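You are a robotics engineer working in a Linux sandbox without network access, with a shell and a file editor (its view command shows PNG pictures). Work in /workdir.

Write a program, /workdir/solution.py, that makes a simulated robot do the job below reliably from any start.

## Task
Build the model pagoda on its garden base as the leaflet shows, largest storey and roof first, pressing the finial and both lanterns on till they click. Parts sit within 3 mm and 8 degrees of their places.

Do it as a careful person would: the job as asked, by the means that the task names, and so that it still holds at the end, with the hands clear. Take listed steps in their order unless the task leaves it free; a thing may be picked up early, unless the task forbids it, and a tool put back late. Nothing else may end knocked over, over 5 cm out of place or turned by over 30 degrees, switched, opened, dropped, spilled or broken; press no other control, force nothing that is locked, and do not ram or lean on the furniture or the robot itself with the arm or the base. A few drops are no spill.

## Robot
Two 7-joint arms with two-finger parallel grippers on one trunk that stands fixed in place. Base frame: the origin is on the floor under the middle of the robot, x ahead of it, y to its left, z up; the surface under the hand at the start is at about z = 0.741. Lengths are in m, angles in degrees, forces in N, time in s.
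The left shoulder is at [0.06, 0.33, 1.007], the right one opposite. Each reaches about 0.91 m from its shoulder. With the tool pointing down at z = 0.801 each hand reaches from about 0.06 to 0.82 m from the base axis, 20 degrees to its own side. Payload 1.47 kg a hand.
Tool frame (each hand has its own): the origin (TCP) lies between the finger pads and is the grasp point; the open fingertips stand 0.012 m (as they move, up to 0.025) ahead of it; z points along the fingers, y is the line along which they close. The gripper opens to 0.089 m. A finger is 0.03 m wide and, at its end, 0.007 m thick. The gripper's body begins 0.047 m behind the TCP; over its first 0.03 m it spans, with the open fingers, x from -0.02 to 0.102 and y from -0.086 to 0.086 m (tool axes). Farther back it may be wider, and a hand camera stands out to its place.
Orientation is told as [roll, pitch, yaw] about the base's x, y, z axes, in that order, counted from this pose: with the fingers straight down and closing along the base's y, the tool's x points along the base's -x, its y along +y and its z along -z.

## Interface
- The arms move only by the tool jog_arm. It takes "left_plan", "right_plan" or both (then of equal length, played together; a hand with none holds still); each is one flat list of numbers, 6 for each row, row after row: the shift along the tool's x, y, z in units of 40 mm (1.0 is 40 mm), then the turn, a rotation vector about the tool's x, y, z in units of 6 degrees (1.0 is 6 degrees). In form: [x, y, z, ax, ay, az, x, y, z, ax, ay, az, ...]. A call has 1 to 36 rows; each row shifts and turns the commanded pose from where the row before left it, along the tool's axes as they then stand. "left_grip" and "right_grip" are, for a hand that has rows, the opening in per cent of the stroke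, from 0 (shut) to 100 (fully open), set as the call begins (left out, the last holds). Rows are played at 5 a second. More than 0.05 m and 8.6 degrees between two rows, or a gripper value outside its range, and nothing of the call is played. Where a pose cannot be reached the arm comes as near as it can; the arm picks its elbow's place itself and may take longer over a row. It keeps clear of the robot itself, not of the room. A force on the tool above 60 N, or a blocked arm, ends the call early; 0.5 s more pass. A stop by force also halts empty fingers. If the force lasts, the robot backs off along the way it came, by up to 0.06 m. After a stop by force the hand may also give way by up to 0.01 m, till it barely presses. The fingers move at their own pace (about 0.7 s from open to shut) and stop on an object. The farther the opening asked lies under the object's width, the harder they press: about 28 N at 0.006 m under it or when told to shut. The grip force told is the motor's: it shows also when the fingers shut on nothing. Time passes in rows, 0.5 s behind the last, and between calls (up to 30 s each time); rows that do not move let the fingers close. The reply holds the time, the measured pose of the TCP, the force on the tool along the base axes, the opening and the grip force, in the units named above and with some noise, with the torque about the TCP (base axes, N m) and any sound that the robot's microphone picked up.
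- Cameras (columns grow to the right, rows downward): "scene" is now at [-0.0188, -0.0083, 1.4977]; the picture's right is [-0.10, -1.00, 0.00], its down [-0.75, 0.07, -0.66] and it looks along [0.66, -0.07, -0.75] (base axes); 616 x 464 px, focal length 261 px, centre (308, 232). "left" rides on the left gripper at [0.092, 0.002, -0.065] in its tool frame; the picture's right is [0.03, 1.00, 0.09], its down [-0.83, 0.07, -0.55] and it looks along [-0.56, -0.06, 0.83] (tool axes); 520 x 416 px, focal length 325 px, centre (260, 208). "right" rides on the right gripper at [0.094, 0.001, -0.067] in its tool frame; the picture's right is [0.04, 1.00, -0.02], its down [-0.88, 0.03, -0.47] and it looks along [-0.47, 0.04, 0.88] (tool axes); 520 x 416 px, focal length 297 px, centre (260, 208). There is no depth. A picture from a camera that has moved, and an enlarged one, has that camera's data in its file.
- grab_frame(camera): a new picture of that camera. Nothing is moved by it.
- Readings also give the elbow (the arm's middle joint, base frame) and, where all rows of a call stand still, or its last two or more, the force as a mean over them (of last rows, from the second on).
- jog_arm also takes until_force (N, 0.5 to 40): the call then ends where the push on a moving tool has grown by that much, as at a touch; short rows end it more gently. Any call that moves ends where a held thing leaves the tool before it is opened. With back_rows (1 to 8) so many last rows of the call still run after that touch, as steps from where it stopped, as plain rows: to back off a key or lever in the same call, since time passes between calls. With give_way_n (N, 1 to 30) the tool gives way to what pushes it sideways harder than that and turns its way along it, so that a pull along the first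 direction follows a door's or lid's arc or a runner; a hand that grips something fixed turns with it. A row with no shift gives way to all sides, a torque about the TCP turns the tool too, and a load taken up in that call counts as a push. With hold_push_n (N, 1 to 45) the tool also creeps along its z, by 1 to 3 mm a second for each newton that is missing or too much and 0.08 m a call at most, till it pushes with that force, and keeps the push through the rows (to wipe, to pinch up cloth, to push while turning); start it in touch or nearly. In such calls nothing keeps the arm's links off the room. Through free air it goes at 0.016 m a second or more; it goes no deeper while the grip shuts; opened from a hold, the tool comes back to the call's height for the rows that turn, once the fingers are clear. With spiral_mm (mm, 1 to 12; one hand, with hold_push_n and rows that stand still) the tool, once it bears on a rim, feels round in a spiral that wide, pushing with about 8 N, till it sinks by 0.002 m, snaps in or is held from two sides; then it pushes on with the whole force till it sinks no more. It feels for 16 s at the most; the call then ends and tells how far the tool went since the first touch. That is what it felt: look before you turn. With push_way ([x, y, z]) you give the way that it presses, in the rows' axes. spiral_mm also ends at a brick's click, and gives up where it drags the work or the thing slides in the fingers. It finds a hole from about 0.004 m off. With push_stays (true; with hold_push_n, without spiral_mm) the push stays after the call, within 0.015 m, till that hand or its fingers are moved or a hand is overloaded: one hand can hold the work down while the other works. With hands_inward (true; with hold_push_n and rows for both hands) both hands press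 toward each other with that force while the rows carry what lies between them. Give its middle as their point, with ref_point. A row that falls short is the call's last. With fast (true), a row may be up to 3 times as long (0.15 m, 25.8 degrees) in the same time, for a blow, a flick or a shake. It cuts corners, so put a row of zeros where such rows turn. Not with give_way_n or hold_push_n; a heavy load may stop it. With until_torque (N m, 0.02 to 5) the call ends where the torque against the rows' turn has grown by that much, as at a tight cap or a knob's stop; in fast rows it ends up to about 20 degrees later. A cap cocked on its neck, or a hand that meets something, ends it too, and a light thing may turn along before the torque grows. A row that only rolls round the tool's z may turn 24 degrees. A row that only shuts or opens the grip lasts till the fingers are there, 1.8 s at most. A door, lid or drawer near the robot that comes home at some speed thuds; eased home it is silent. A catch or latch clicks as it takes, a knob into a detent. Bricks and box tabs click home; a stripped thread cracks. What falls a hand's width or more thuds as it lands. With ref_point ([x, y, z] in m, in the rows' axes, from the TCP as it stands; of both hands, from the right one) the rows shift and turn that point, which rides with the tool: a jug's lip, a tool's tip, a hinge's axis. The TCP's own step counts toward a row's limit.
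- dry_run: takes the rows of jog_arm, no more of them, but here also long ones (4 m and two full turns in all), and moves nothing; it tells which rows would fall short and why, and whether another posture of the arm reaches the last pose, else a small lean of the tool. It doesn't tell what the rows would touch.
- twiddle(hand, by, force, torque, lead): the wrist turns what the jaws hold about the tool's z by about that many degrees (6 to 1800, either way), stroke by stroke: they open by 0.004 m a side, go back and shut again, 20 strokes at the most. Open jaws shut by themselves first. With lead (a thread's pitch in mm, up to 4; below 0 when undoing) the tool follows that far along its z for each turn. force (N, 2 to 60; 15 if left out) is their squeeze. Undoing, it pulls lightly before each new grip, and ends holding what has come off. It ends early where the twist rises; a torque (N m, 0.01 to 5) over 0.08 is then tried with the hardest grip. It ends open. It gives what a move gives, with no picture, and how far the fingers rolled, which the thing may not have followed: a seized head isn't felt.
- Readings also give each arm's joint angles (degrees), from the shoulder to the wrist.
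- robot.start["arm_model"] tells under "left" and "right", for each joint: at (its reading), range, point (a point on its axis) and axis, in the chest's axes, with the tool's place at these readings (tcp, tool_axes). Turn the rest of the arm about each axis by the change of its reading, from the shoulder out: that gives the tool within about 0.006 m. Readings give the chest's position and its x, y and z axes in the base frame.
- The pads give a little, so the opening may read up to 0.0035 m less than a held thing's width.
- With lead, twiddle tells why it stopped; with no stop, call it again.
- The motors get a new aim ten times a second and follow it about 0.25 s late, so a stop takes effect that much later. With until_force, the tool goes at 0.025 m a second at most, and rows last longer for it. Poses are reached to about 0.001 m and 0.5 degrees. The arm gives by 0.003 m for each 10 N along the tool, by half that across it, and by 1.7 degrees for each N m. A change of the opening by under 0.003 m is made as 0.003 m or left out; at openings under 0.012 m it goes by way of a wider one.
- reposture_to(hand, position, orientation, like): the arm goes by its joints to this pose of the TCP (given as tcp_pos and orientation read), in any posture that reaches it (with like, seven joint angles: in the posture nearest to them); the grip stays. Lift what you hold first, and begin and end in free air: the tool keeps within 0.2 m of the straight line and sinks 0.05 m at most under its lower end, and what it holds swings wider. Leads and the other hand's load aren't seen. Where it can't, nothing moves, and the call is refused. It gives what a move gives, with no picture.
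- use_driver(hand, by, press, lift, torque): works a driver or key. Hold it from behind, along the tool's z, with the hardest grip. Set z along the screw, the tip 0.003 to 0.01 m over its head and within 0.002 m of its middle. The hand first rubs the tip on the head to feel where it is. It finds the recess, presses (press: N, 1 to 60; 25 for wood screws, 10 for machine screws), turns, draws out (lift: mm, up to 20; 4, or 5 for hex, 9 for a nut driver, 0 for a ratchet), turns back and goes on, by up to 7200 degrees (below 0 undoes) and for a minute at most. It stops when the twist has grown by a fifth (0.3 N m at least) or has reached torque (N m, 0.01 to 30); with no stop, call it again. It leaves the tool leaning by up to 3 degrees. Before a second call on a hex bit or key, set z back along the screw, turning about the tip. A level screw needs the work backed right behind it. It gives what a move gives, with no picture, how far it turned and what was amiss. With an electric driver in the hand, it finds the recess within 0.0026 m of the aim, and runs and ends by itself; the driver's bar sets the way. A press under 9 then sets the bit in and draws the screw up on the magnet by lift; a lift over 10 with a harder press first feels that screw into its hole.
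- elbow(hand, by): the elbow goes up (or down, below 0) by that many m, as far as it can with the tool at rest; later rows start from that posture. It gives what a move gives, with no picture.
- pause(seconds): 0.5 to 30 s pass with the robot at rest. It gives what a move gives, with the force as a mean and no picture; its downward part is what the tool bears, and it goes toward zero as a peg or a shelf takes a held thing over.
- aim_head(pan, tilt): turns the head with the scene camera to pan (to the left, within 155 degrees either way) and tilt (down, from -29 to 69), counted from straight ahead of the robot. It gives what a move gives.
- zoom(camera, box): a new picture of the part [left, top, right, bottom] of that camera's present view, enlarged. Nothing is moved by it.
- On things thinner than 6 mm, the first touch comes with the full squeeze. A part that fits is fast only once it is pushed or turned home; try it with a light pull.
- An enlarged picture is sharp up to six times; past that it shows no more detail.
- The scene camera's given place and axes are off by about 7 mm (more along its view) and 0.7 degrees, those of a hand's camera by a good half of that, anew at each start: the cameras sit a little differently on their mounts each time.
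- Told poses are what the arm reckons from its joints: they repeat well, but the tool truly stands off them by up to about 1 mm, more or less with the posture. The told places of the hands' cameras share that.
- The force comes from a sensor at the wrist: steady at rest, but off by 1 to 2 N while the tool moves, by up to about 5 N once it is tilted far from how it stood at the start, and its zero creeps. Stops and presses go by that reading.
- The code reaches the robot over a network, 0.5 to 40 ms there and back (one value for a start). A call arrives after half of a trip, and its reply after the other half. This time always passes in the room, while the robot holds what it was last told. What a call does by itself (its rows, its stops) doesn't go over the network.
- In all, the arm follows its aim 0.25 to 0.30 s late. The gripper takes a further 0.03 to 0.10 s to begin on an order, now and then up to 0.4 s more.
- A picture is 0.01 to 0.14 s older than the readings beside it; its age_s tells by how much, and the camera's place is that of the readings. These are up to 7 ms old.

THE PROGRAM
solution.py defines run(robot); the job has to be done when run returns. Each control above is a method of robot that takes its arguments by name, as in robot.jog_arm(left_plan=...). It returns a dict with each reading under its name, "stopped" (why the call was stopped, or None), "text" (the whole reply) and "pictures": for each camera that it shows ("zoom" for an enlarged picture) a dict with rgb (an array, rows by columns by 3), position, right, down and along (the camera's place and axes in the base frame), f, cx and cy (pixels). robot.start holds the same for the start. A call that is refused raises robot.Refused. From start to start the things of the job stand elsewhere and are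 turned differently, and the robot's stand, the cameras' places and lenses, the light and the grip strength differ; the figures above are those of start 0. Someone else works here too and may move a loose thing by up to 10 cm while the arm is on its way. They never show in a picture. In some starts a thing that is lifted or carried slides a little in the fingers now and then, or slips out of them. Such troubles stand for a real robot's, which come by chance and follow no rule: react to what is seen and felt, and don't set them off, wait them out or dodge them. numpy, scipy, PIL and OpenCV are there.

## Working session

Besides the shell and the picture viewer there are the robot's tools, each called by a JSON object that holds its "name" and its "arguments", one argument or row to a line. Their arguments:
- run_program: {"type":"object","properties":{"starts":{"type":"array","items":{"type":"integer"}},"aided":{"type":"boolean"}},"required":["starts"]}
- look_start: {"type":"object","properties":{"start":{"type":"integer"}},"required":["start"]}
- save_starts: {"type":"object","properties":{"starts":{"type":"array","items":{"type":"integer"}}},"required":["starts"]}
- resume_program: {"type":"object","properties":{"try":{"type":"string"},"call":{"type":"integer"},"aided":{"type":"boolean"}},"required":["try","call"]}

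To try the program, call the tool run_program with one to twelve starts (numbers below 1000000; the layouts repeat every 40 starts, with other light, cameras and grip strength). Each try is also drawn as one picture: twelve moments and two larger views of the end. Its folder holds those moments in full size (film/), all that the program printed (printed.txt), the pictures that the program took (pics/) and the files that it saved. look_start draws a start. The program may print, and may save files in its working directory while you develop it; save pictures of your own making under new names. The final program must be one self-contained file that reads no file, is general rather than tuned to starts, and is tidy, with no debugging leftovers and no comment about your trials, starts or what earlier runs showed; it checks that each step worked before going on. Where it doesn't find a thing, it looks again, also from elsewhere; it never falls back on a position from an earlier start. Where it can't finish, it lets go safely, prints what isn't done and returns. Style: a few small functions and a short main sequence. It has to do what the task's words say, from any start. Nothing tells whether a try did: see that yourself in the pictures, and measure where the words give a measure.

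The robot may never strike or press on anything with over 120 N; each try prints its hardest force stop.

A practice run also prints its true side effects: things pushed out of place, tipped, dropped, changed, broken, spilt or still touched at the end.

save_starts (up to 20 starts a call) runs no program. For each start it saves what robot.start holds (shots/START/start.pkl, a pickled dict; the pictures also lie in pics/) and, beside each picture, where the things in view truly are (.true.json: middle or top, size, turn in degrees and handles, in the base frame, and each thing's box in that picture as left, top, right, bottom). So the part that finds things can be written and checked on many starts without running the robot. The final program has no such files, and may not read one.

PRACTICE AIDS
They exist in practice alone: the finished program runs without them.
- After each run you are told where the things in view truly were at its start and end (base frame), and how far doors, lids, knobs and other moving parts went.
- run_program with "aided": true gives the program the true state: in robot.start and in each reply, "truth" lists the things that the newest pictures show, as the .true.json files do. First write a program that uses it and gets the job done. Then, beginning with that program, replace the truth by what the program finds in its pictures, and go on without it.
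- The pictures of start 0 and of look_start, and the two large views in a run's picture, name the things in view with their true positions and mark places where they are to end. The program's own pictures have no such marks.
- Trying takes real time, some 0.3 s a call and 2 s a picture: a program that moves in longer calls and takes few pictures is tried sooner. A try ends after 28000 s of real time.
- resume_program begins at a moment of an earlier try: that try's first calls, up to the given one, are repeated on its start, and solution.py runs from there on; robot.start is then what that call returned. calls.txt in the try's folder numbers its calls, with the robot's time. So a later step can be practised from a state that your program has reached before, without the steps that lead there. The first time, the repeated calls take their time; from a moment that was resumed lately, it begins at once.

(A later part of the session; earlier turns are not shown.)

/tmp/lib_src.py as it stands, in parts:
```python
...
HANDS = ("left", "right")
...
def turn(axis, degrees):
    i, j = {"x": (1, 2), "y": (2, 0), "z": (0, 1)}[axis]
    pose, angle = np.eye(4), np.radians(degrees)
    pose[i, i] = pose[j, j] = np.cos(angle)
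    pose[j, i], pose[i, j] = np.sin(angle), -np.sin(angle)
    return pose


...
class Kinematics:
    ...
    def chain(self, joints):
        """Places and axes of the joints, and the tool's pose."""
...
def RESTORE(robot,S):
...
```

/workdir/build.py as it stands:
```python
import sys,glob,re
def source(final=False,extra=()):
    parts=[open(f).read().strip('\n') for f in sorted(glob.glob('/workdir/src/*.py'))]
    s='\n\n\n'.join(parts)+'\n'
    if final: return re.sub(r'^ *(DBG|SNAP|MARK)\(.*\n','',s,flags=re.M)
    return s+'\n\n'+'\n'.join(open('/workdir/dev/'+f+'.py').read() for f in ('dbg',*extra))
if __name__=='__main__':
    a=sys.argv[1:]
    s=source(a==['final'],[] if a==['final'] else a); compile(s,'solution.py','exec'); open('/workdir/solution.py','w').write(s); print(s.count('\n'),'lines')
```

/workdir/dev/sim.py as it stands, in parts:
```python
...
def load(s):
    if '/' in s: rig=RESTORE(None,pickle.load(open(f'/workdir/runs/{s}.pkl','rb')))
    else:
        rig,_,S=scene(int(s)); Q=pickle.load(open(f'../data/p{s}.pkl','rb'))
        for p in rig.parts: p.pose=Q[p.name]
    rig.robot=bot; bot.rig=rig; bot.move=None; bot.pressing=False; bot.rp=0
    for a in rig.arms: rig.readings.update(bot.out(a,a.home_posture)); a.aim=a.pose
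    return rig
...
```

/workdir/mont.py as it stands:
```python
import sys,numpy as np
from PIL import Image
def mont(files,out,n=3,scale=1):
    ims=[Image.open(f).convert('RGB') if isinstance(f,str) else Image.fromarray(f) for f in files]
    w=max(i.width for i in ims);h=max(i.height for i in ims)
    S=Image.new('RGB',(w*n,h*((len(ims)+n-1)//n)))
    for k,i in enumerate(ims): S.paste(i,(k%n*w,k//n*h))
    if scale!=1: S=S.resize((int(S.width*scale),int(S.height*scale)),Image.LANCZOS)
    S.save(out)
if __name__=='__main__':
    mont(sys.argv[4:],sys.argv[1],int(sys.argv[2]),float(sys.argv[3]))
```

```bash
cd /workdir/dev && cat > mv2.py <<'E'
from lib import *
rig=RESTORE(None,pickle.load(open('../runs/033_start15/state00.pkl','rb')))
R=[]
for f in glob.glob('../runs/03[13]*/moves.txt'):
    for l in open(f):
        n,h,r=l.split(' ',2); a,b,c,_=eval(r); R.append((HANDS.index(h),a,b,c))
H=np.array([r[0] for r in R]); A,B,C=(np.array([r[k] for r in R]) for k in (1,2,3))
dev=np.abs(B-C).max(1); P=np.zeros((len(R),7,3)); Pc=P.copy(); T=np.zeros((len(R),4,4)); Tc=T.copy()
for k,arm in enumerate(rig.arms):
    P[H==k],_,T[H==k]=arm.kinematics.chain(B[H==k]); Pc[H==k],_,Tc[H==k]=arm.kinematics.chain(C[H==k])
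    P[H==k,:,1]*=arm.side; Pc[H==k,:,1]*=arm.side
ok=np.linalg.norm((T-Tc)[:,:3,3],axis=1)<0.005
e=np.linalg.norm(P[:,3]-Pc[:,3],axis=1)*ok
print(len(R),[(t,(e>t).sum()) for t in (.01,.02,.04,.08,.15)])
import matplotlib; matplotlib.use('Agg')
E
python3 mv2.py 2>&1 | tail -3; cat >> mv2.py <<'E'
E
sed -i '$d' mv2.py; cat >> mv2.py <<'E'
img=np.full((500,1500,3),255,np.uint8)
def plot(o,x,y,xr,yr):
    for i in np.argsort(e):
        u=int(o+(x[i]-xr[0])/(xr[1]-xr[0])*480+10); v=int(490-(y[i]-yr[0])/(yr[1]-yr[0])*480)
        if o<=u<o+500: cv2.circle(img,(u,v),2 if e[i]<.04 else 3,(180,180,180) if e[i]<.04 else (0,160,255) if e[i]<.1 else (0,0,255),-1)
    cv2.rectangle(img,(o+10,10),(o+490,490),(0,0,0))
plot(0,P[:,5,0],P[:,5,1],(0.1,.6),(0,.5)); plot(500,np.hypot(P[:,5,0]-.06,P[:,5,1]-.33),P[:,5,2],(0,.5),(.8,1.3)); plot(1000,B[:,3],B[:,5],(70,170),(-90,10))
cv2.imwrite('../pics/m.png',img)
for i in np.flatnonzero(e>.1)[::5]: print(H[i],B[i].round(),P[i,5].round(2),P[i,3].round(2),Pc[i,3].round(2))
E
python3 mv2.py
```

```text
    import matplotlib; matplotlib.use('Agg')
    ^^^^^^^^^^^^^^^^^
ModuleNotFoundError: No module named 'matplotlib'
4242 [(0.01, np.int64(33)), (0.02, np.int64(22)), (0.04, np.int64(17)), (0.08, np.int64(12)), (0.15, np.int64(8))]
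0 [ 26.   3.  -8. 163. -24. -67. -54.] [0.28 0.26 0.98] [0.12 0.31 1.3 ] [0.24 0.54 1.12]
1 [ 14.   2.  -9. 157. -31. -62. -49.] [0.32 0.3  1.01] [0.12 0.32 1.3 ] [0.21 0.57 1.11]
```

View /workdir/pics/m.png

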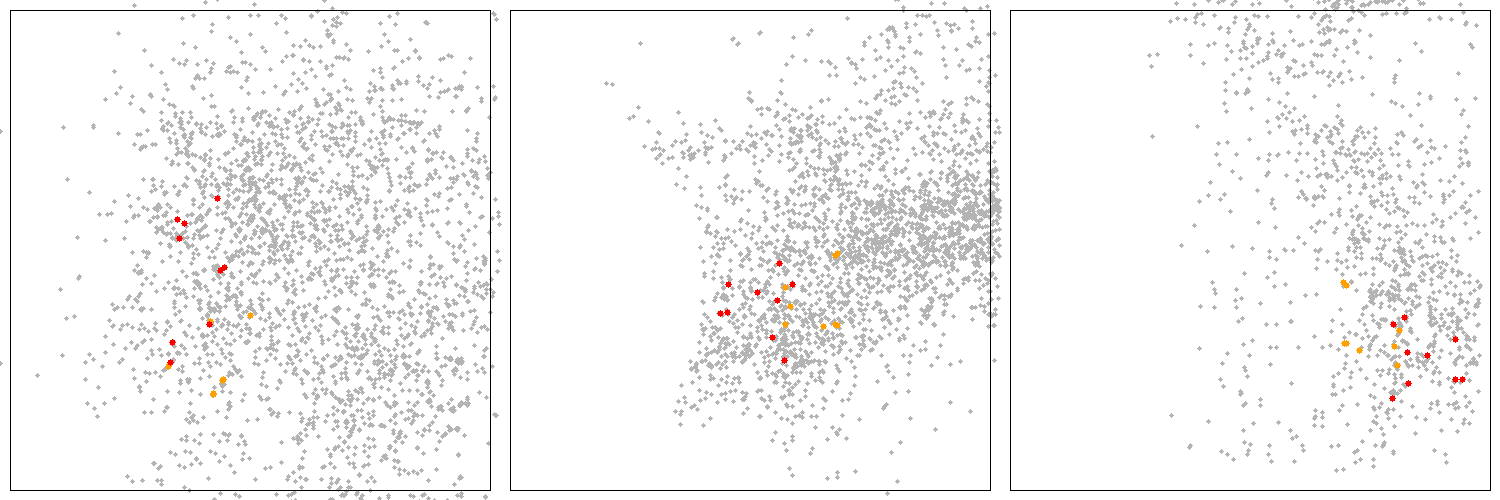

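```bash
cd /workdir/dev && sed -i '/^img=/,$d' mv2.py && cat >> mv2.py <<'E'
tilt=np.degrees(np.arccos(-T[:,2,2]))
for i in np.flatnonzero(e>.03):
    K=rig.arms[H[i]].kinematics; a,b=(K.chain(np.linspace(A[i],q,30))[2][:,:3,3] for q in (B[i],C[i]))
    print(H[i],B[i].round(),(C[i]-B[i])[:3].round(),'tilt %.0f stray %.0f'%(tilt[i],1e3*np.linalg.norm(b[:,None]-a,axis=2).min(1).max()),Rotation.from_matrix((T[i]@turn('y',180))[:3,:3]).as_euler('xyz',degrees=True).round())
for lo in range(60,110,5):
    s=(tilt>lo-2.5)&(tilt<=lo+2.5); print(lo,s.sum(),(e[s]>.03).sum())
E
python3 mv2.py
```

```text
4242 [(0.01, np.int64(33)), (0.02, np.int64(22)), (0.04, np.int64(17)), (0.08, np.int64(12)), (0.15, np.int64(8))]
0 [ 26.   3.  -8. 163. -24. -67. -54.] [ 95. -72. -71.] tilt 80 stray 215 [-78.  30.  56.]
0 [ 103.  -46.  -59.  163.   17.  -68. -116.] [ 5. -5. -1.] tilt 97 stray 3 [-97.  23.  59.]
0 [ 44.  21.  -0. 150.   7. -71. -61.] [ 56.  20. -64.] tilt 80 stray 70 [-79.  29.  59.]
0 [ 44.  13.  -0. 151.   8. -64. -62.] [ 51.   9. -56.] tilt 80 stray 33 [-79.  29.  59.]
0 [ 44.   5.   0. 151.   9. -57. -64.] [-67.  12.  74.] tilt 80 stray 38 [-79.  29.  59.]
0 [ 22.   2.  -9. 164. -20. -67. -55.] [ 95. -68. -72.] tilt 80 stray 208 [-79.  30.  64.]
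0 [  97.  -43.  -58.  158.   27.  -67. -102.] [ 6. -7. -2.] tilt 93 stray 4 [-94.  41.  73.]
0 [ 40.  15.  -0. 153.   9. -68. -62.] [ 57.  14. -64.] tilt 80 stray 51 [-79.  29.  64.]
1 [ 14.  -5.  -1. 163. -13. -59.  65.] [ 99. -52. -74.] tilt 80 stray 168 [-79.  29. 121.]
0 [ 27.  18.   0. 143.  -5. -61.  62.] [ 44.   8. -50.] tilt 80 stray 29 [  78.   29. -127.]
1 [ 14.   2.  -9. 157. -31. -62. -49.] [ 98. -75. -66.] tilt 80 stray 230 [ 79.  30. -62.]
1 [ 32.   6.  -0. 150.  -1. -56. -59.] [  68.   68. -101.] tilt 80 stray 186 [ 78.  30. -62.]
0 [ 28.   7.  -6. 153. -23. -61. -51.] [103. -76. -74.] tilt 80 stray 259 [-79.  29.  54.]
0 [ 28.  -0.  -7. 152. -26. -54. -48.] [101. -69. -65.] tilt 80 stray 240 [-78.  29.  54.]
0 [ 42.  20.  -0. 140.   1. -60. -60.] [ 41.   8. -48.] tilt 80 stray 29 [-78.  30.  54.]
0 [ 40.  19.   0. 140.  -3. -60.  61.] [ 44.   9. -52.] tilt 80 stray 29 [  78.   29. -138.]
0 [ 42.   7.  -0. 140.   1. -47. -60.] [-61.  11.  70.] tilt 80 stray 38 [-78.  30.  54.]
0 [ 39.   7.  -0. 140.  -3. -47.  62.] [ 53.   6. -58.] tilt 80 stray 20 [  79.   30. -138.]
1 [ 32.  10.   0. 150.  -2. -60. -59.] [ 52.   7. -57.] tilt 80 stray 23 [ 78.  30. -62.]
60 708 0
65 12 0
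70 54 0
75 14 0
80 241 17
85 3 0
90 26 0
95 6 2
100 43 0
105 3 0
```

```bash
cd /workdir/dev && sed -i '/^for i in np.flatnonzero(e>.03)/,$d' mv2.py && cat >> mv2.py <<'E'
roll=np.degrees(np.arctan2(T[:,2,1],T[:,2,0])); side=np.where(H==0,1,-1)
from collections import Counter
c=Counter(); d=Counter()
for i in np.flatnonzero(tilt>72):
    k=(int(round(tilt[i]/10)*10),int(round(roll[i]*side[i]/20)*20)); c[k]+=1; d[k]+=e[i]>.015
print([(k,c[k],int(d[k])) for k in sorted(c)])
for i in np.flatnonzero((tilt>75)&(np.abs(roll)>50)&(e<.015))[::4][:22]: print(H[i],A[i].round(),B[i].round(),(C[i]-B[i])[:3].round())
E
python3 mv2.py
```

```text
4242 [(0.01, np.int64(33)), (0.02, np.int64(22)), (0.04, np.int64(17)), (0.08, np.int64(12)), (0.15, np.int64(8))]
[((70, -60), 1, 0), ((70, -20), 4, 0), ((70, 0), 1, 0), ((80, -60), 101, 14), ((80, -40), 6, 0), ((80, -20), 5, 0), ((80, 0), 79, 3), ((80, 20), 2, 0), ((80, 40), 4, 0), ((80, 60), 56, 4), ((90, -60), 3, 1), ((90, -40), 1, 1), ((90, -20), 3, 0), ((90, 0), 23, 0), ((100, -80), 3, 0), ((100, -60), 3, 1), ((100, -40), 3, 0), ((100, -20), 1, 0), ((100, 60), 38, 0), ((110, -80), 1, 0), ((110, -40), 5, 2)]
0 [-13. -32.  -0. 123.  -0.  89. -13.] [ -59.    8.    2.  151.   66.   88. -101.] [ 2.  0. -2.]
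0 [ 14.   7.   1. 158. -18. -55. -53.] [ 26.  12.  -7. 162. -22. -75. -56.] [-2. -0.  2.]
0 [  90.  -25.  -43.  161.   15.  -73. -100.] [ 69.   0. -21. 160.  12. -78. -79.] [ 1.  0. -1.]
0 [ 20. -19. -10. 152. -21. -16. -41.] [ 29. -15. -13. 161. -31. -49. -46.] [-1. -0.  1.]
0 [ 26.   9.   5. 148.  -3. -47.  52.] [ 37.  14.   0. 151.  -4. -65.  61.] [-2. -0.  2.]
0 [-13. -32.  -0. 123.  -0.  89. -13.] [-10.  52.  20.  86.  63.  81. -73.] [-1.  0.  1.]
0 [ 35.  22.   2. 144.   7. -57. -55.] [ 44.  30.   0. 147.   7. -77. -60.] [ 0. -0.  0.]
0 [ 44.  30. -10. 141.  -4. -69.  34.] [ 32.  32.   0. 138.  -6. -70.  61.] [ 2.  0. -3.]
0 [ 18.  23.  18. 142.  -1. -63.  26.] [ 31.  25.   0. 140.  -6. -65.  62.] [-1.  0.  2.]
1 [-17.  18.  -3. 147. -38. -73. -48.] [-21.  14.   0. 158.  -5. -72. -59.] [ 1. -0. -1.]
0 [ 22.  25.   6. 123.  12. -24.  33.] [ 31.  16.   0. 141.  -7. -57.  63.] [-2.  0.  2.]
0 [-13. -32.  -0. 123.   0.  89. -13.] [-12.  57.  30.  70.  77.  83. -62.] [-1.  1.  2.]
0 [ 23.  31.  -6. 150. -20. -82. -57.] [ 38.  55.   0. 129.   1. -84. -60.] [ 0. -0. -0.]
0 [ 43.  44.   1. 137.   5. -81. -60.] [ 43.  36.   1. 140.   5. -76. -60.] [0. 0. 0.]
0 [ 30.  16.   4. 148.   8. -54. -56.] [ 40.  23.  -0. 151.   9. -75. -61.] [-0. -0.  0.]
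0 [-12. -32.  -0. 123.  -0.  89. -13.] [-26.  45.  30. 102.  80.  84. -81.] [0. 0. 0.]
0 [-12. -32.  -1. 123.  -0.  89. -13.] [-19.  64.  30.  72.  74.  84. -69.] [-0.  0.  1.]
1 [ 10.   6.  -3. 146. -21. -59. -46.] [-22.  13.  -3. 128. -57. -55. -27.] [ 2. -0. -2.]
1 [ 32.  14. -12. 117. -79.  83.  70.] [ 30.  34. -16.  95. -76.  76.  66.] [-0. -0.  0.]
0 [-19.  62.  30.  73.  74.  84. -68.] [-26.  32.  30. 104.  85.  88. -72.] [-0. -0.  0.]
0 [-18.  24.  22. 104.  75.  79. -64.] [-14.  47.  22.  76.  67.  77. -58.] [ 1. -0. -2.]
0 [-13. -32.  -0. 124.  -0.  89. -13.] [-40.   7.   2. 147.  81.  83. -94.] [ 4.  0. -4.]
```

```bash
cd /workdir && ls && wc -l src/*.py dev/*.py && cp -r src bak/src_7 && cat src/a_geometry.py src/b_shapes.py
```

```text
bak
build.py
data
dev
ed.py
lg.py
mk.py
mont.py
pics
runs
shots
sm.sh
solution.py
src
start0
tab.py
tab2.py
   162 src/a_geometry.py
   163 src/b_shapes.py
   187 src/c_vision.py
    99 src/c_vmatch.py
    97 src/d_kinematics.py
   264 src/e_robot.py
   140 src/f_setup.py
   147 src/g_survey.py
    95 src/h_look.py
   179 src/i_plan.py
   130 src/i_rescue.py
   255 src/j_act.py
   102 src/k_main.py
    44 dev/dbg.py
    16 dev/e1.py
    40 dev/e2.py
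    37 dev/e3.py
    36 dev/e4.py
     8 dev/env.py
    34 dev/f1.py
    75 dev/f2.py
    27 dev/f3.py
    27 dev/f4.py
     8 dev/f5.py
    11 dev/h1.py
    26 dev/h2.py
     6 dev/h3.py
    15 dev/h4.py
     4 dev/h5.py
    20 dev/h6.py
     9 dev/h7.py
    16 dev/h8.py
    17 dev/hard.py
    16 dev/k1.py
    28 dev/lib.py
    13 dev/m_exp.py
    55 dev/m_main.py
    25 dev/m_shapes.py
     8 dev/m_survey.py
    13 dev/mv.py
    22 dev/mv2.py
    19 dev/r2.py
    26 dev/refine.py
    48 dev/shape.py
     8 dev/show.py
    72 dev/sim.py
    16 dev/slides.py
    12 dev/slips.py
    29 dev/t1.py
    18 dev/t10.py
    17 dev/t11.py
    22 dev/t2.py
     6 dev/t3.py
    16 dev/t4.py
    26 dev/t5.py
    30 dev/t6.py
    14 dev/t7.py
     7 dev/t8.py
    11 dev/t9.py
    11 dev/u1.py
     4 dev/u2.py
    13 dev/u3.py
    12 dev/u4.py
    19 dev/u5.py
     8 dev/v1.py
     7 dev/w1.py
     9 dev/w2.py
    15 dev/w3.py
    13 dev/w4.py
     4 dev/w5.py
    13 dev/why.py
    22 dev/why2.py
    14 dev/why3.py
    15 dev/x1.py
     3 dev/x2.py
    16 dev/x3.py
    13 dev/x4.py
    62 dev/xlib.py
  3346 total
import contextlib
import copy
import functools
import heapq
import itertools
from dataclasses import dataclass, replace

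import cv2
import numpy as np
from scipy.spatial.transform import Rotation

MM = 0.001
UP = np.array([0.0, 0.0, 1.0])
HANDS = ("left", "right")
OPEN = 0.089


class Trouble(Exception):
    """A step did not work."""


# ---------------------------------------------------------------- poses (4 x 4 matrices)

def first(items):
    return items[0]


def unit(v):
    v = np.asarray(v, float)
    return v / np.maximum(np.linalg.norm(v, axis=-1, keepdims=True), 1e-12)


def frame(position=(0, 0, 0), axes=np.eye(3)):
    pose = np.eye(4)
    pose[:3, :3], pose[:3, 3] = axes, position
    return pose


def shift(x=0.0, y=0.0, z=0.0):
    return frame((x, y, z))


def turn(axis, degrees):
    i, j = {"x": (1, 2), "y": (2, 0), "z": (0, 1)}[axis]
    pose, angle = np.eye(4), np.radians(degrees)
    pose[i, i] = pose[j, j] = np.cos(angle)
    pose[j, i], pose[i, j] = np.sin(angle), -np.sin(angle)
    return pose


def twist(v):
    """The pose given by a shift and a rotation vector."""
    return frame(v[:3], Rotation.from_rotvec(v[3:6]).as_matrix())


def untwist(pose):
    return np.r_[pose[:3, 3], Rotation.from_matrix(pose[:3, :3]).as_rotvec()]


def inverse(pose):
    return frame(-pose[:3, :3].T @ pose[:3, 3], pose[:3, :3].T)


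def apply(pose, points):
    return np.asarray(points, float) @ pose[:3, :3].T + pose[:3, 3]


def blend(a, b, share):
    return a @ twist(untwist(inverse(a) @ b) * share)


def apart(a, b):
    """Distance and angle between two poses."""
    v = untwist(inverse(a) @ b)
    return np.linalg.norm(v[:3]), np.degrees(np.linalg.norm(v[3:]))


def angle(a, b):
    return np.degrees(np.arccos(np.clip(unit(a) @ unit(b), -1, 1)))


def bearing(v):
    return np.degrees(np.arctan2(v[1], v[0]))


def level(pose):
    return frame(pose[:3, 3]) @ turn("z", bearing(pose[:3, 0]))


def wrap(degrees, period=360.0):
    return (degrees + period / 2) % period - period / 2


# ---------------------------------------------------------------- meshes for seeing, boxes for keeping clear

class Mesh:
    """Coloured quadrilaterals with the edges between them; 'plain' faces only hide things."""

    def __init__(self, pieces, mm):
        points, faces, self.colours, lined = [], [], [], []
        for piece_points, piece_faces, colours, plain in pieces:
            faces += [[i + len(points) for i in face] for face in piece_faces]
            points += list(piece_points)
            self.colours += colours
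            lined += [not plain] * len(piece_faces)
        self.points, self.faces = np.array(points, float) * mm, np.array(faces)
        self.colours = np.array(self.colours)
        corners = self.points[self.faces]
        self.normals = unit(np.cross(corners[:, 2] - corners[:, 0], corners[:, 3] - corners[:, 1]))
        shared = {}
        for k in np.flatnonzero(lined):
            for i, j in zip(faces[k], np.roll(faces[k], 1)):
                if np.abs(self.points[i] - self.points[j]).max() > 1e-7:
                    shared.setdefault((min(i, j), max(i, j)), []).append(k)
        self.edges = np.array(list(shared)).reshape(-1, 2).astype(int)
        self.sides = np.array([(k[0], k[-1]) for k in shared.values()]).reshape(-1, 2).astype(int)
        a, b = self.sides.T
        self.border = a == b
        self.sharp = ((self.normals[a] * self.normals[b]).sum(1) < 0.8) | (self.colours[a] != self.colours[b])
        self.low, self.high = self.points.min(0), self.points.max(0)


def lathe(profile, colours, sides=4, at=(0, 0), stretch=0.0):
    """Sweeps (radius, height) pairs round a square or a circle, which may be stretched along x."""
    phase = (np.arange(sides) + 0.5) * 2 * np.pi / sides
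    ring = np.c_[np.cos(phase), np.sin(phase)] * (2 ** 0.5 if sides == 4 else 1.002)
    points = [(at[0] + r * x + stretch * np.sign(x), at[1] + r * y, z) for r, z in profile for x, y in ring]
    faces = [[k * sides + i, k * sides + (i + 1) % sides, (k + 1) * sides + (i + 1) % sides, (k + 1) * sides + i]
             for k in range(len(profile) - 1) for i in range(sides)]
    return points, faces, list(np.repeat(np.broadcast_to(colours, len(profile) - 1), sides)), False


def patch(corners, colour, plain=False):
    return corners, [[0, 1, 2, 3]], [colour], plain


def box(x, y, z):
    """A box between these limits (mm; one number means either way), as the map from a cube."""
    limits = np.array([(-v, v) if np.isscalar(v) else sorted(v) for v in (x, y, z)]) * MM
    return frame(limits.mean(1), np.diag(np.ptp(limits, axis=1) / 2))


def box_faces(boxes):
    points, faces = lathe([(1, -1), (1, 1)], "any")[:2]
    cube = np.array(points)[faces + [[3, 2, 1, 0], [4, 5, 6, 7]]]
    return np.concatenate([apply(one, cube) for one in boxes])


def clearances(moving, fixed, most=20 * MM):
    """For each set of moving boxes and each fixed box, the gap between them (below 0: they overlap)."""
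    if len(moving) > 200:
        return np.concatenate([clearances(half, fixed, most) for half in np.array_split(moving, 2)])
    offsets = moving[:, :, None, :3, 3] - fixed[:, :3, 3]
    spans = np.abs(moving[..., :3, :3]).sum(-1)[:, :, None] + np.abs(fixed[:, :3, :3]).sum(-1)
    k, a, b = np.nonzero((np.abs(offsets) - spans < most).all(-1))
    edges = np.concatenate([moving[k, a, :3, :3], fixed[b, :3, :3]], 2)
    ways = unit(edges.transpose(0, 2, 1))
    ways = np.concatenate([ways, unit(np.cross(ways[:, :3, None], ways[:, None, 3:]).reshape(-1, 9, 3) + 1e-9)], 1)
    gaps = np.abs(ways @ offsets[k, a, b, :, None])[..., 0] - np.abs(ways @ edges).sum(2)
    result = np.full((len(moving), len(fixed)), most)
    np.minimum.at(result, (k, b), gaps.max(1))
    return result
# ---------------------------------------------------------------- the kit (mm at nominal size, from each foot up)

ROUND = 30


@dataclass
class Shape:
    pieces: list
    boxes: list
    colour: str = "any"
    period: int = 360      # it looks the same after a turn by so many degrees
    bands: tuple = ()      # where it can be gripped: (width, length, lowest, highest[, frame])
    seat: float = 0.0      # the height at which it bears the next part
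    entry: float = 0.0     # how far above the seat that part first meets it
    leans: tuple = (0,)    # how far its axis leans in each way that it can rest


def tiers(*steps):
    """Stacked square boxes, each given by its half width and its top."""
    return [box(half, half, (low, high)) for (half, high), (_, low) in zip(steps, ((0, 0),) + steps)]


def storey(half, height):
    top = height + 5.85
    walls = lathe([(5.25, 0), (half - 0.8, 0), (half, 0.8), (half, height), (9.35, height), (9.35, top - 1.2),
                   (8.15, top), (6.45, top), (5.25, top - 1.2), (5.25, 0)], ["orange"] * 4 + ["wood"] * 4 + ["any"])
    columns, rows = ((-0.843, -0.414), (-0.3, 0.3), (0.414, 0.843)), ((0.752, 0.928), (0.194, 0.667), (0.119, 0.66))
    panels = [(*columns[k], *rows[0], "white") for k in range(3)] + [(*columns[k], *rows[1], "white") for k in (0, 2)]
    painted = [patch(apply(turn("z", side), np.array([(1, a, c), (1, b, c), (1, b, d), (1, a, d)])
                           * (half + 0.08, half, height)), colour)
               for a, b, c, d, colour in panels + [(*columns[1], *rows[2], "any")] for side in range(0, 360, 90)]
    return Shape([walls, *painted], tiers((half, height), (9.35, top)), "orange", 90,
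                 ((2 * half, 2 * half, 0, height),), height, 5.9, (0, 90))


def roof(eave, held, colour):
    rim, inner = held + 3.5, held + 0.45
    profile = [(9.7, 0), (eave - 0.3, 0), (eave, 3.2), (rim, 13.65), (rim, 20.15), (inner + 1.2, 20.15), (inner, 18.9),
               (inner, 11.5), (9.7, 11.5), (9.7, 0)]
    colours = ["any", "any", "slate"] + [colour] * 4 + ["slate", "any"]
    return Shape([lathe(profile, colours)], tiers((eave, 8.5), ((eave + rim) / 2, 13.3), (rim, 20.15)), "slate", 90,
                 ((2 * rim, 2 * rim, 13.6, 20.15),), 11.5, 8.65)


def stair():
    side = [(10.56, 0.8), (-10.56, 0.8), (-10.56, 5.7), (-5.25, 5.7), (-5.25, 9.6), (0, 9.6), (0, 13.4), (10.56, 13.4)]
    steps = ([(x, y, z) for x, z in side for y in (-14.4, 14.4)],
             [[i + 1, i, (i + 2) % 16, (i + 3) % 16] for i in range(0, 16, 2)], ["stone"] * 8, False)
    flanks = [patch([(a, 14.4 * s, 0), (b, 14.4 * s, 0), (b, 14.4 * s, z), (a, 14.4 * s, z)][::-s], "stone", True)
              for s in (-1, 1) for (a, z), (b, _) in zip(side[2::2], side[3::2])]
    return Shape([steps, *flanks], [box(10.6, 14.4, (0, 13.4))], "stone", 360, ((28.8, 16, 0, 11), (21.1, 28, 1, 5.7, turn("z", 90))))


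def lantern():
    profile = [(3.1, 0), (8.65, 0), (8.65, 7.7), (4.3, 9.6), (4.3, 16.3), (7.7, 18.25), (7.7, 20.2), (5.8, 20.2),
               (5.8, 26.85), (10.1, 26.85), (10.1, 28.35), (2.9, 32.65), (2.9, 34.55), (0.55, 37.5), (0, 37.5)]
    return Shape([lathe(profile, ["stone"] * 7 + ["any"] + ["stone"] * 6, 20)], tiers((9.2, 31), (3, 37.5)),
                 "stone", ROUND, ((20.2, 0, 26, 29), (17.3, 0, 0, 7.7)), leans=(0, 86))


def block():
    profile = [(4, 0), (10.75, 0), (11.52, 0.8), (11.52, 11.55), (2.8, 11.55), (2.8, 1.1), (4, 0)]
    return Shape([lathe(profile, "gold")], tiers((11.52, 11.55)), "gold", 90, ((23.05, 23, 0, 11.5),), 11.55)


def ringed_spire():
    profile = [(2.8, 0), (8.65, 0), (8.65, 1.9), (4.5, 5.75), (4.5, 8), (7.85, 8), (7.85, 9.45), (6.3, 34.9),
               (6.3, 36.3), (4.5, 36.3), (4.5, 38.4), (2.8, 38.4), (2.8, 0)]
    colours = ["gold"] * 5 + ["any", "gold", "any"] + ["gold"] * 3 + ["any"]
    return Shape([lathe(profile, colours, 20)], tiers((8.65, 5), (7.4, 30), (6.2, 36.3), (4.5, 38.4)), "gold", ROUND,
                 ((14.4, 0, 8, 36),), 38.4, leans=(0, 94))


def finial():
    profile = [(2.8, 0), (6.7, 0), (6.7, 8.65), (3.85, 10.55), (6.5, 14.4), (5.75, 18.25), (3.2, 21.2), (0.6, 24), (0, 24)]
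    return Shape([lathe(profile, "gold", 20)], tiers((6.7, 20), (4, 24)), "gold", ROUND, ((13.4, 0, 0, 8.65),), leans=(0, 92))


def pillar():
    profile = [(0, 0), (3.6, 0), (4.8, 1.5), (4.8, 202.2), (2.4, 202.2), (2.4, 261.7), (1.1, 263.2), (0, 263.2)]
    return Shape([lathe(profile, ["wood"] * 4 + ["gold"] * 3, 20)], tiers((4.8, 202.2), (2.4, 263.2)), "gold", ROUND,
                 ((4.8, 0, 225, 262),))


def holder():
    return Shape([lathe([(19, 0), (19, 28), (5.6, 28), (5.6, 0)], "wood")], tiers((19, 28)), "wood", 90)


def garden_base():
    rounding = [(66.8 + 2.1 * np.cos(a), 8 + 2.1 * np.sin(a)) for a in np.radians([0, 30, 60, 90])]
    ground = lathe([(68.9, 1.5), *rounding, (65.25, 10.1), (65.25, 13.44), (0, 13.44)], ["any"] * 6 + ["gravel"],
                   at=(-21.1, 0), stretch=12.45)
    plinth = lathe([(36.46, 13.44), (36.46, 24.96), (29.74, 24.96), (29.74, 26.9), (26.5, 26.9), (25.3, 25.7),
                    (25.3, 24.96), (6.5, 24.96), (5.24, 23.75), (5.24, 13.44)], ["stone"] * 8 + ["any"])
    pegs = [lathe([(2.82, 13.44), (2.82, 18.25), (1.8, 19.2), (0, 19.2)], "any", 16, (-81.5, y)) for y in (-48, 48)]
    recess = patch([(-58.65, -14.9, 13.5), (-36.5, -14.9, 13.5), (-36.5, 14.9, 13.5), (-58.65, 14.9, 13.5)], "any")
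    boxes = [box((-102.5, 60.3), 69, (0, 13.44)), box(36.5, 36.5, (0, 25)), box(30, 30, (0, 26.9)),
             box((-85, -78), (45, 51), (0, 19.2)), box((-85, -78), (-51, -45), (0, 19.2))]
    return Shape([ground, plinth, *pegs, recess], boxes, "gravel", 360, (), 24.96, 2)


def cutting_mat():
    top = patch([(-114.3, -416, 0), (114.3, -416, 0), (114.3, 416, 0), (-114.3, 416, 0)], "any")
    return Shape([top], [box(114.5, 416.5, (-50, 0))])


def surroundings():
    """The desk, the leaflet and room for the desk's other things, counted from the garden base."""
    boxes = [box((-200, 460), 900, (-700, -7)), box((-460, -200), 900, (-700, -35)),
             shift(0.1035, 0, -0.007) @ turn("y", 26) @ box((0, 150), (-495, -15), (-20, 310)),
             box((100, 190), (-60, 900), (-7, 22)), box((190, 460), 900, (-7, 150)), box((390, 460), 900, (0, 900)),
             box((-45, 90), (475, 900), (-7, 80)), box((-30, 80), (500, 900), (-7, 115)),
             box((-140, 190), (-900, -550), (-7, 40)),
             box((-460, 460), (-900, -780), (-700, 900)), box((-200, 460), (-900, -630), (220, 900))]
    return Shape([patch([(-200, -900, -7), (460, -900, -7), (460, 900, -7), (-200, 900, -7)], "any")], boxes)


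def unexplored():
    """Room for the loose parts while none has been found."""
    return np.array([box(200, 550, (0, 55)), box((-10, 90), (-440, -330), (0, 290))])


def kit():
    """The parts in the leaflet's order."""
    halves, heights = (24.96, 22.56, 20.16, 17.76, 15.36, 11.52), (32.64, 25.92, 25.92, 25.92, 25.92)
    shapes = {"left lantern": lantern(), "right lantern": lantern(), "stair": stair()}
    for k in range(5):
        shapes[f"storey {k + 1}"] = storey(halves[k], heights[k])
        shapes[f"roof {k + 1}"] = roof(49.9 - 3.84 * k, halves[k + 1], "red" if k < 4 else "gold")
    return {**shapes, "pillar": pillar(), "spire block": block(), "ringed spire": ringed_spire(), "finial": finial()}


class Thing:
    """A shape at its true size, and where it is."""

    def __init__(self, name, shape, scale=1.0, pose=None):
        self.name, self.shape, self.pose, self.mm = name, shape, pose, scale * MM
        self.mesh = Mesh(shape.pieces, self.mm)
        self.boxes = np.diag([scale, scale, scale, 1]) @ np.array(shape.boxes)
        self.middle = (self.mesh.low + self.mesh.high) / 2
        self.radius = np.linalg.norm(self.mesh.points - self.middle, axis=1).max()
        self.long = bool(self.mesh.high[2] > 0.1)

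    def centre(self):
        return apply(self.pose, self.middle)

    def points(self):
        return apply(self.pose, self.mesh.points)

    def faces(self):
        return self.points()[self.mesh.faces]

    def top(self):
        return apply(self.pose, UP * self.mesh.high)

    def handle(self):
        """Centre and radius of the thing, or of its upper end if it is long."""
        return (self.top() - 0.035 * self.pose[:3, 2], 0.04) if self.long else (self.centre(), self.radius)

    def at(self, pose):
        twin = copy.copy(self)
        twin.pose = pose
        return twin
```

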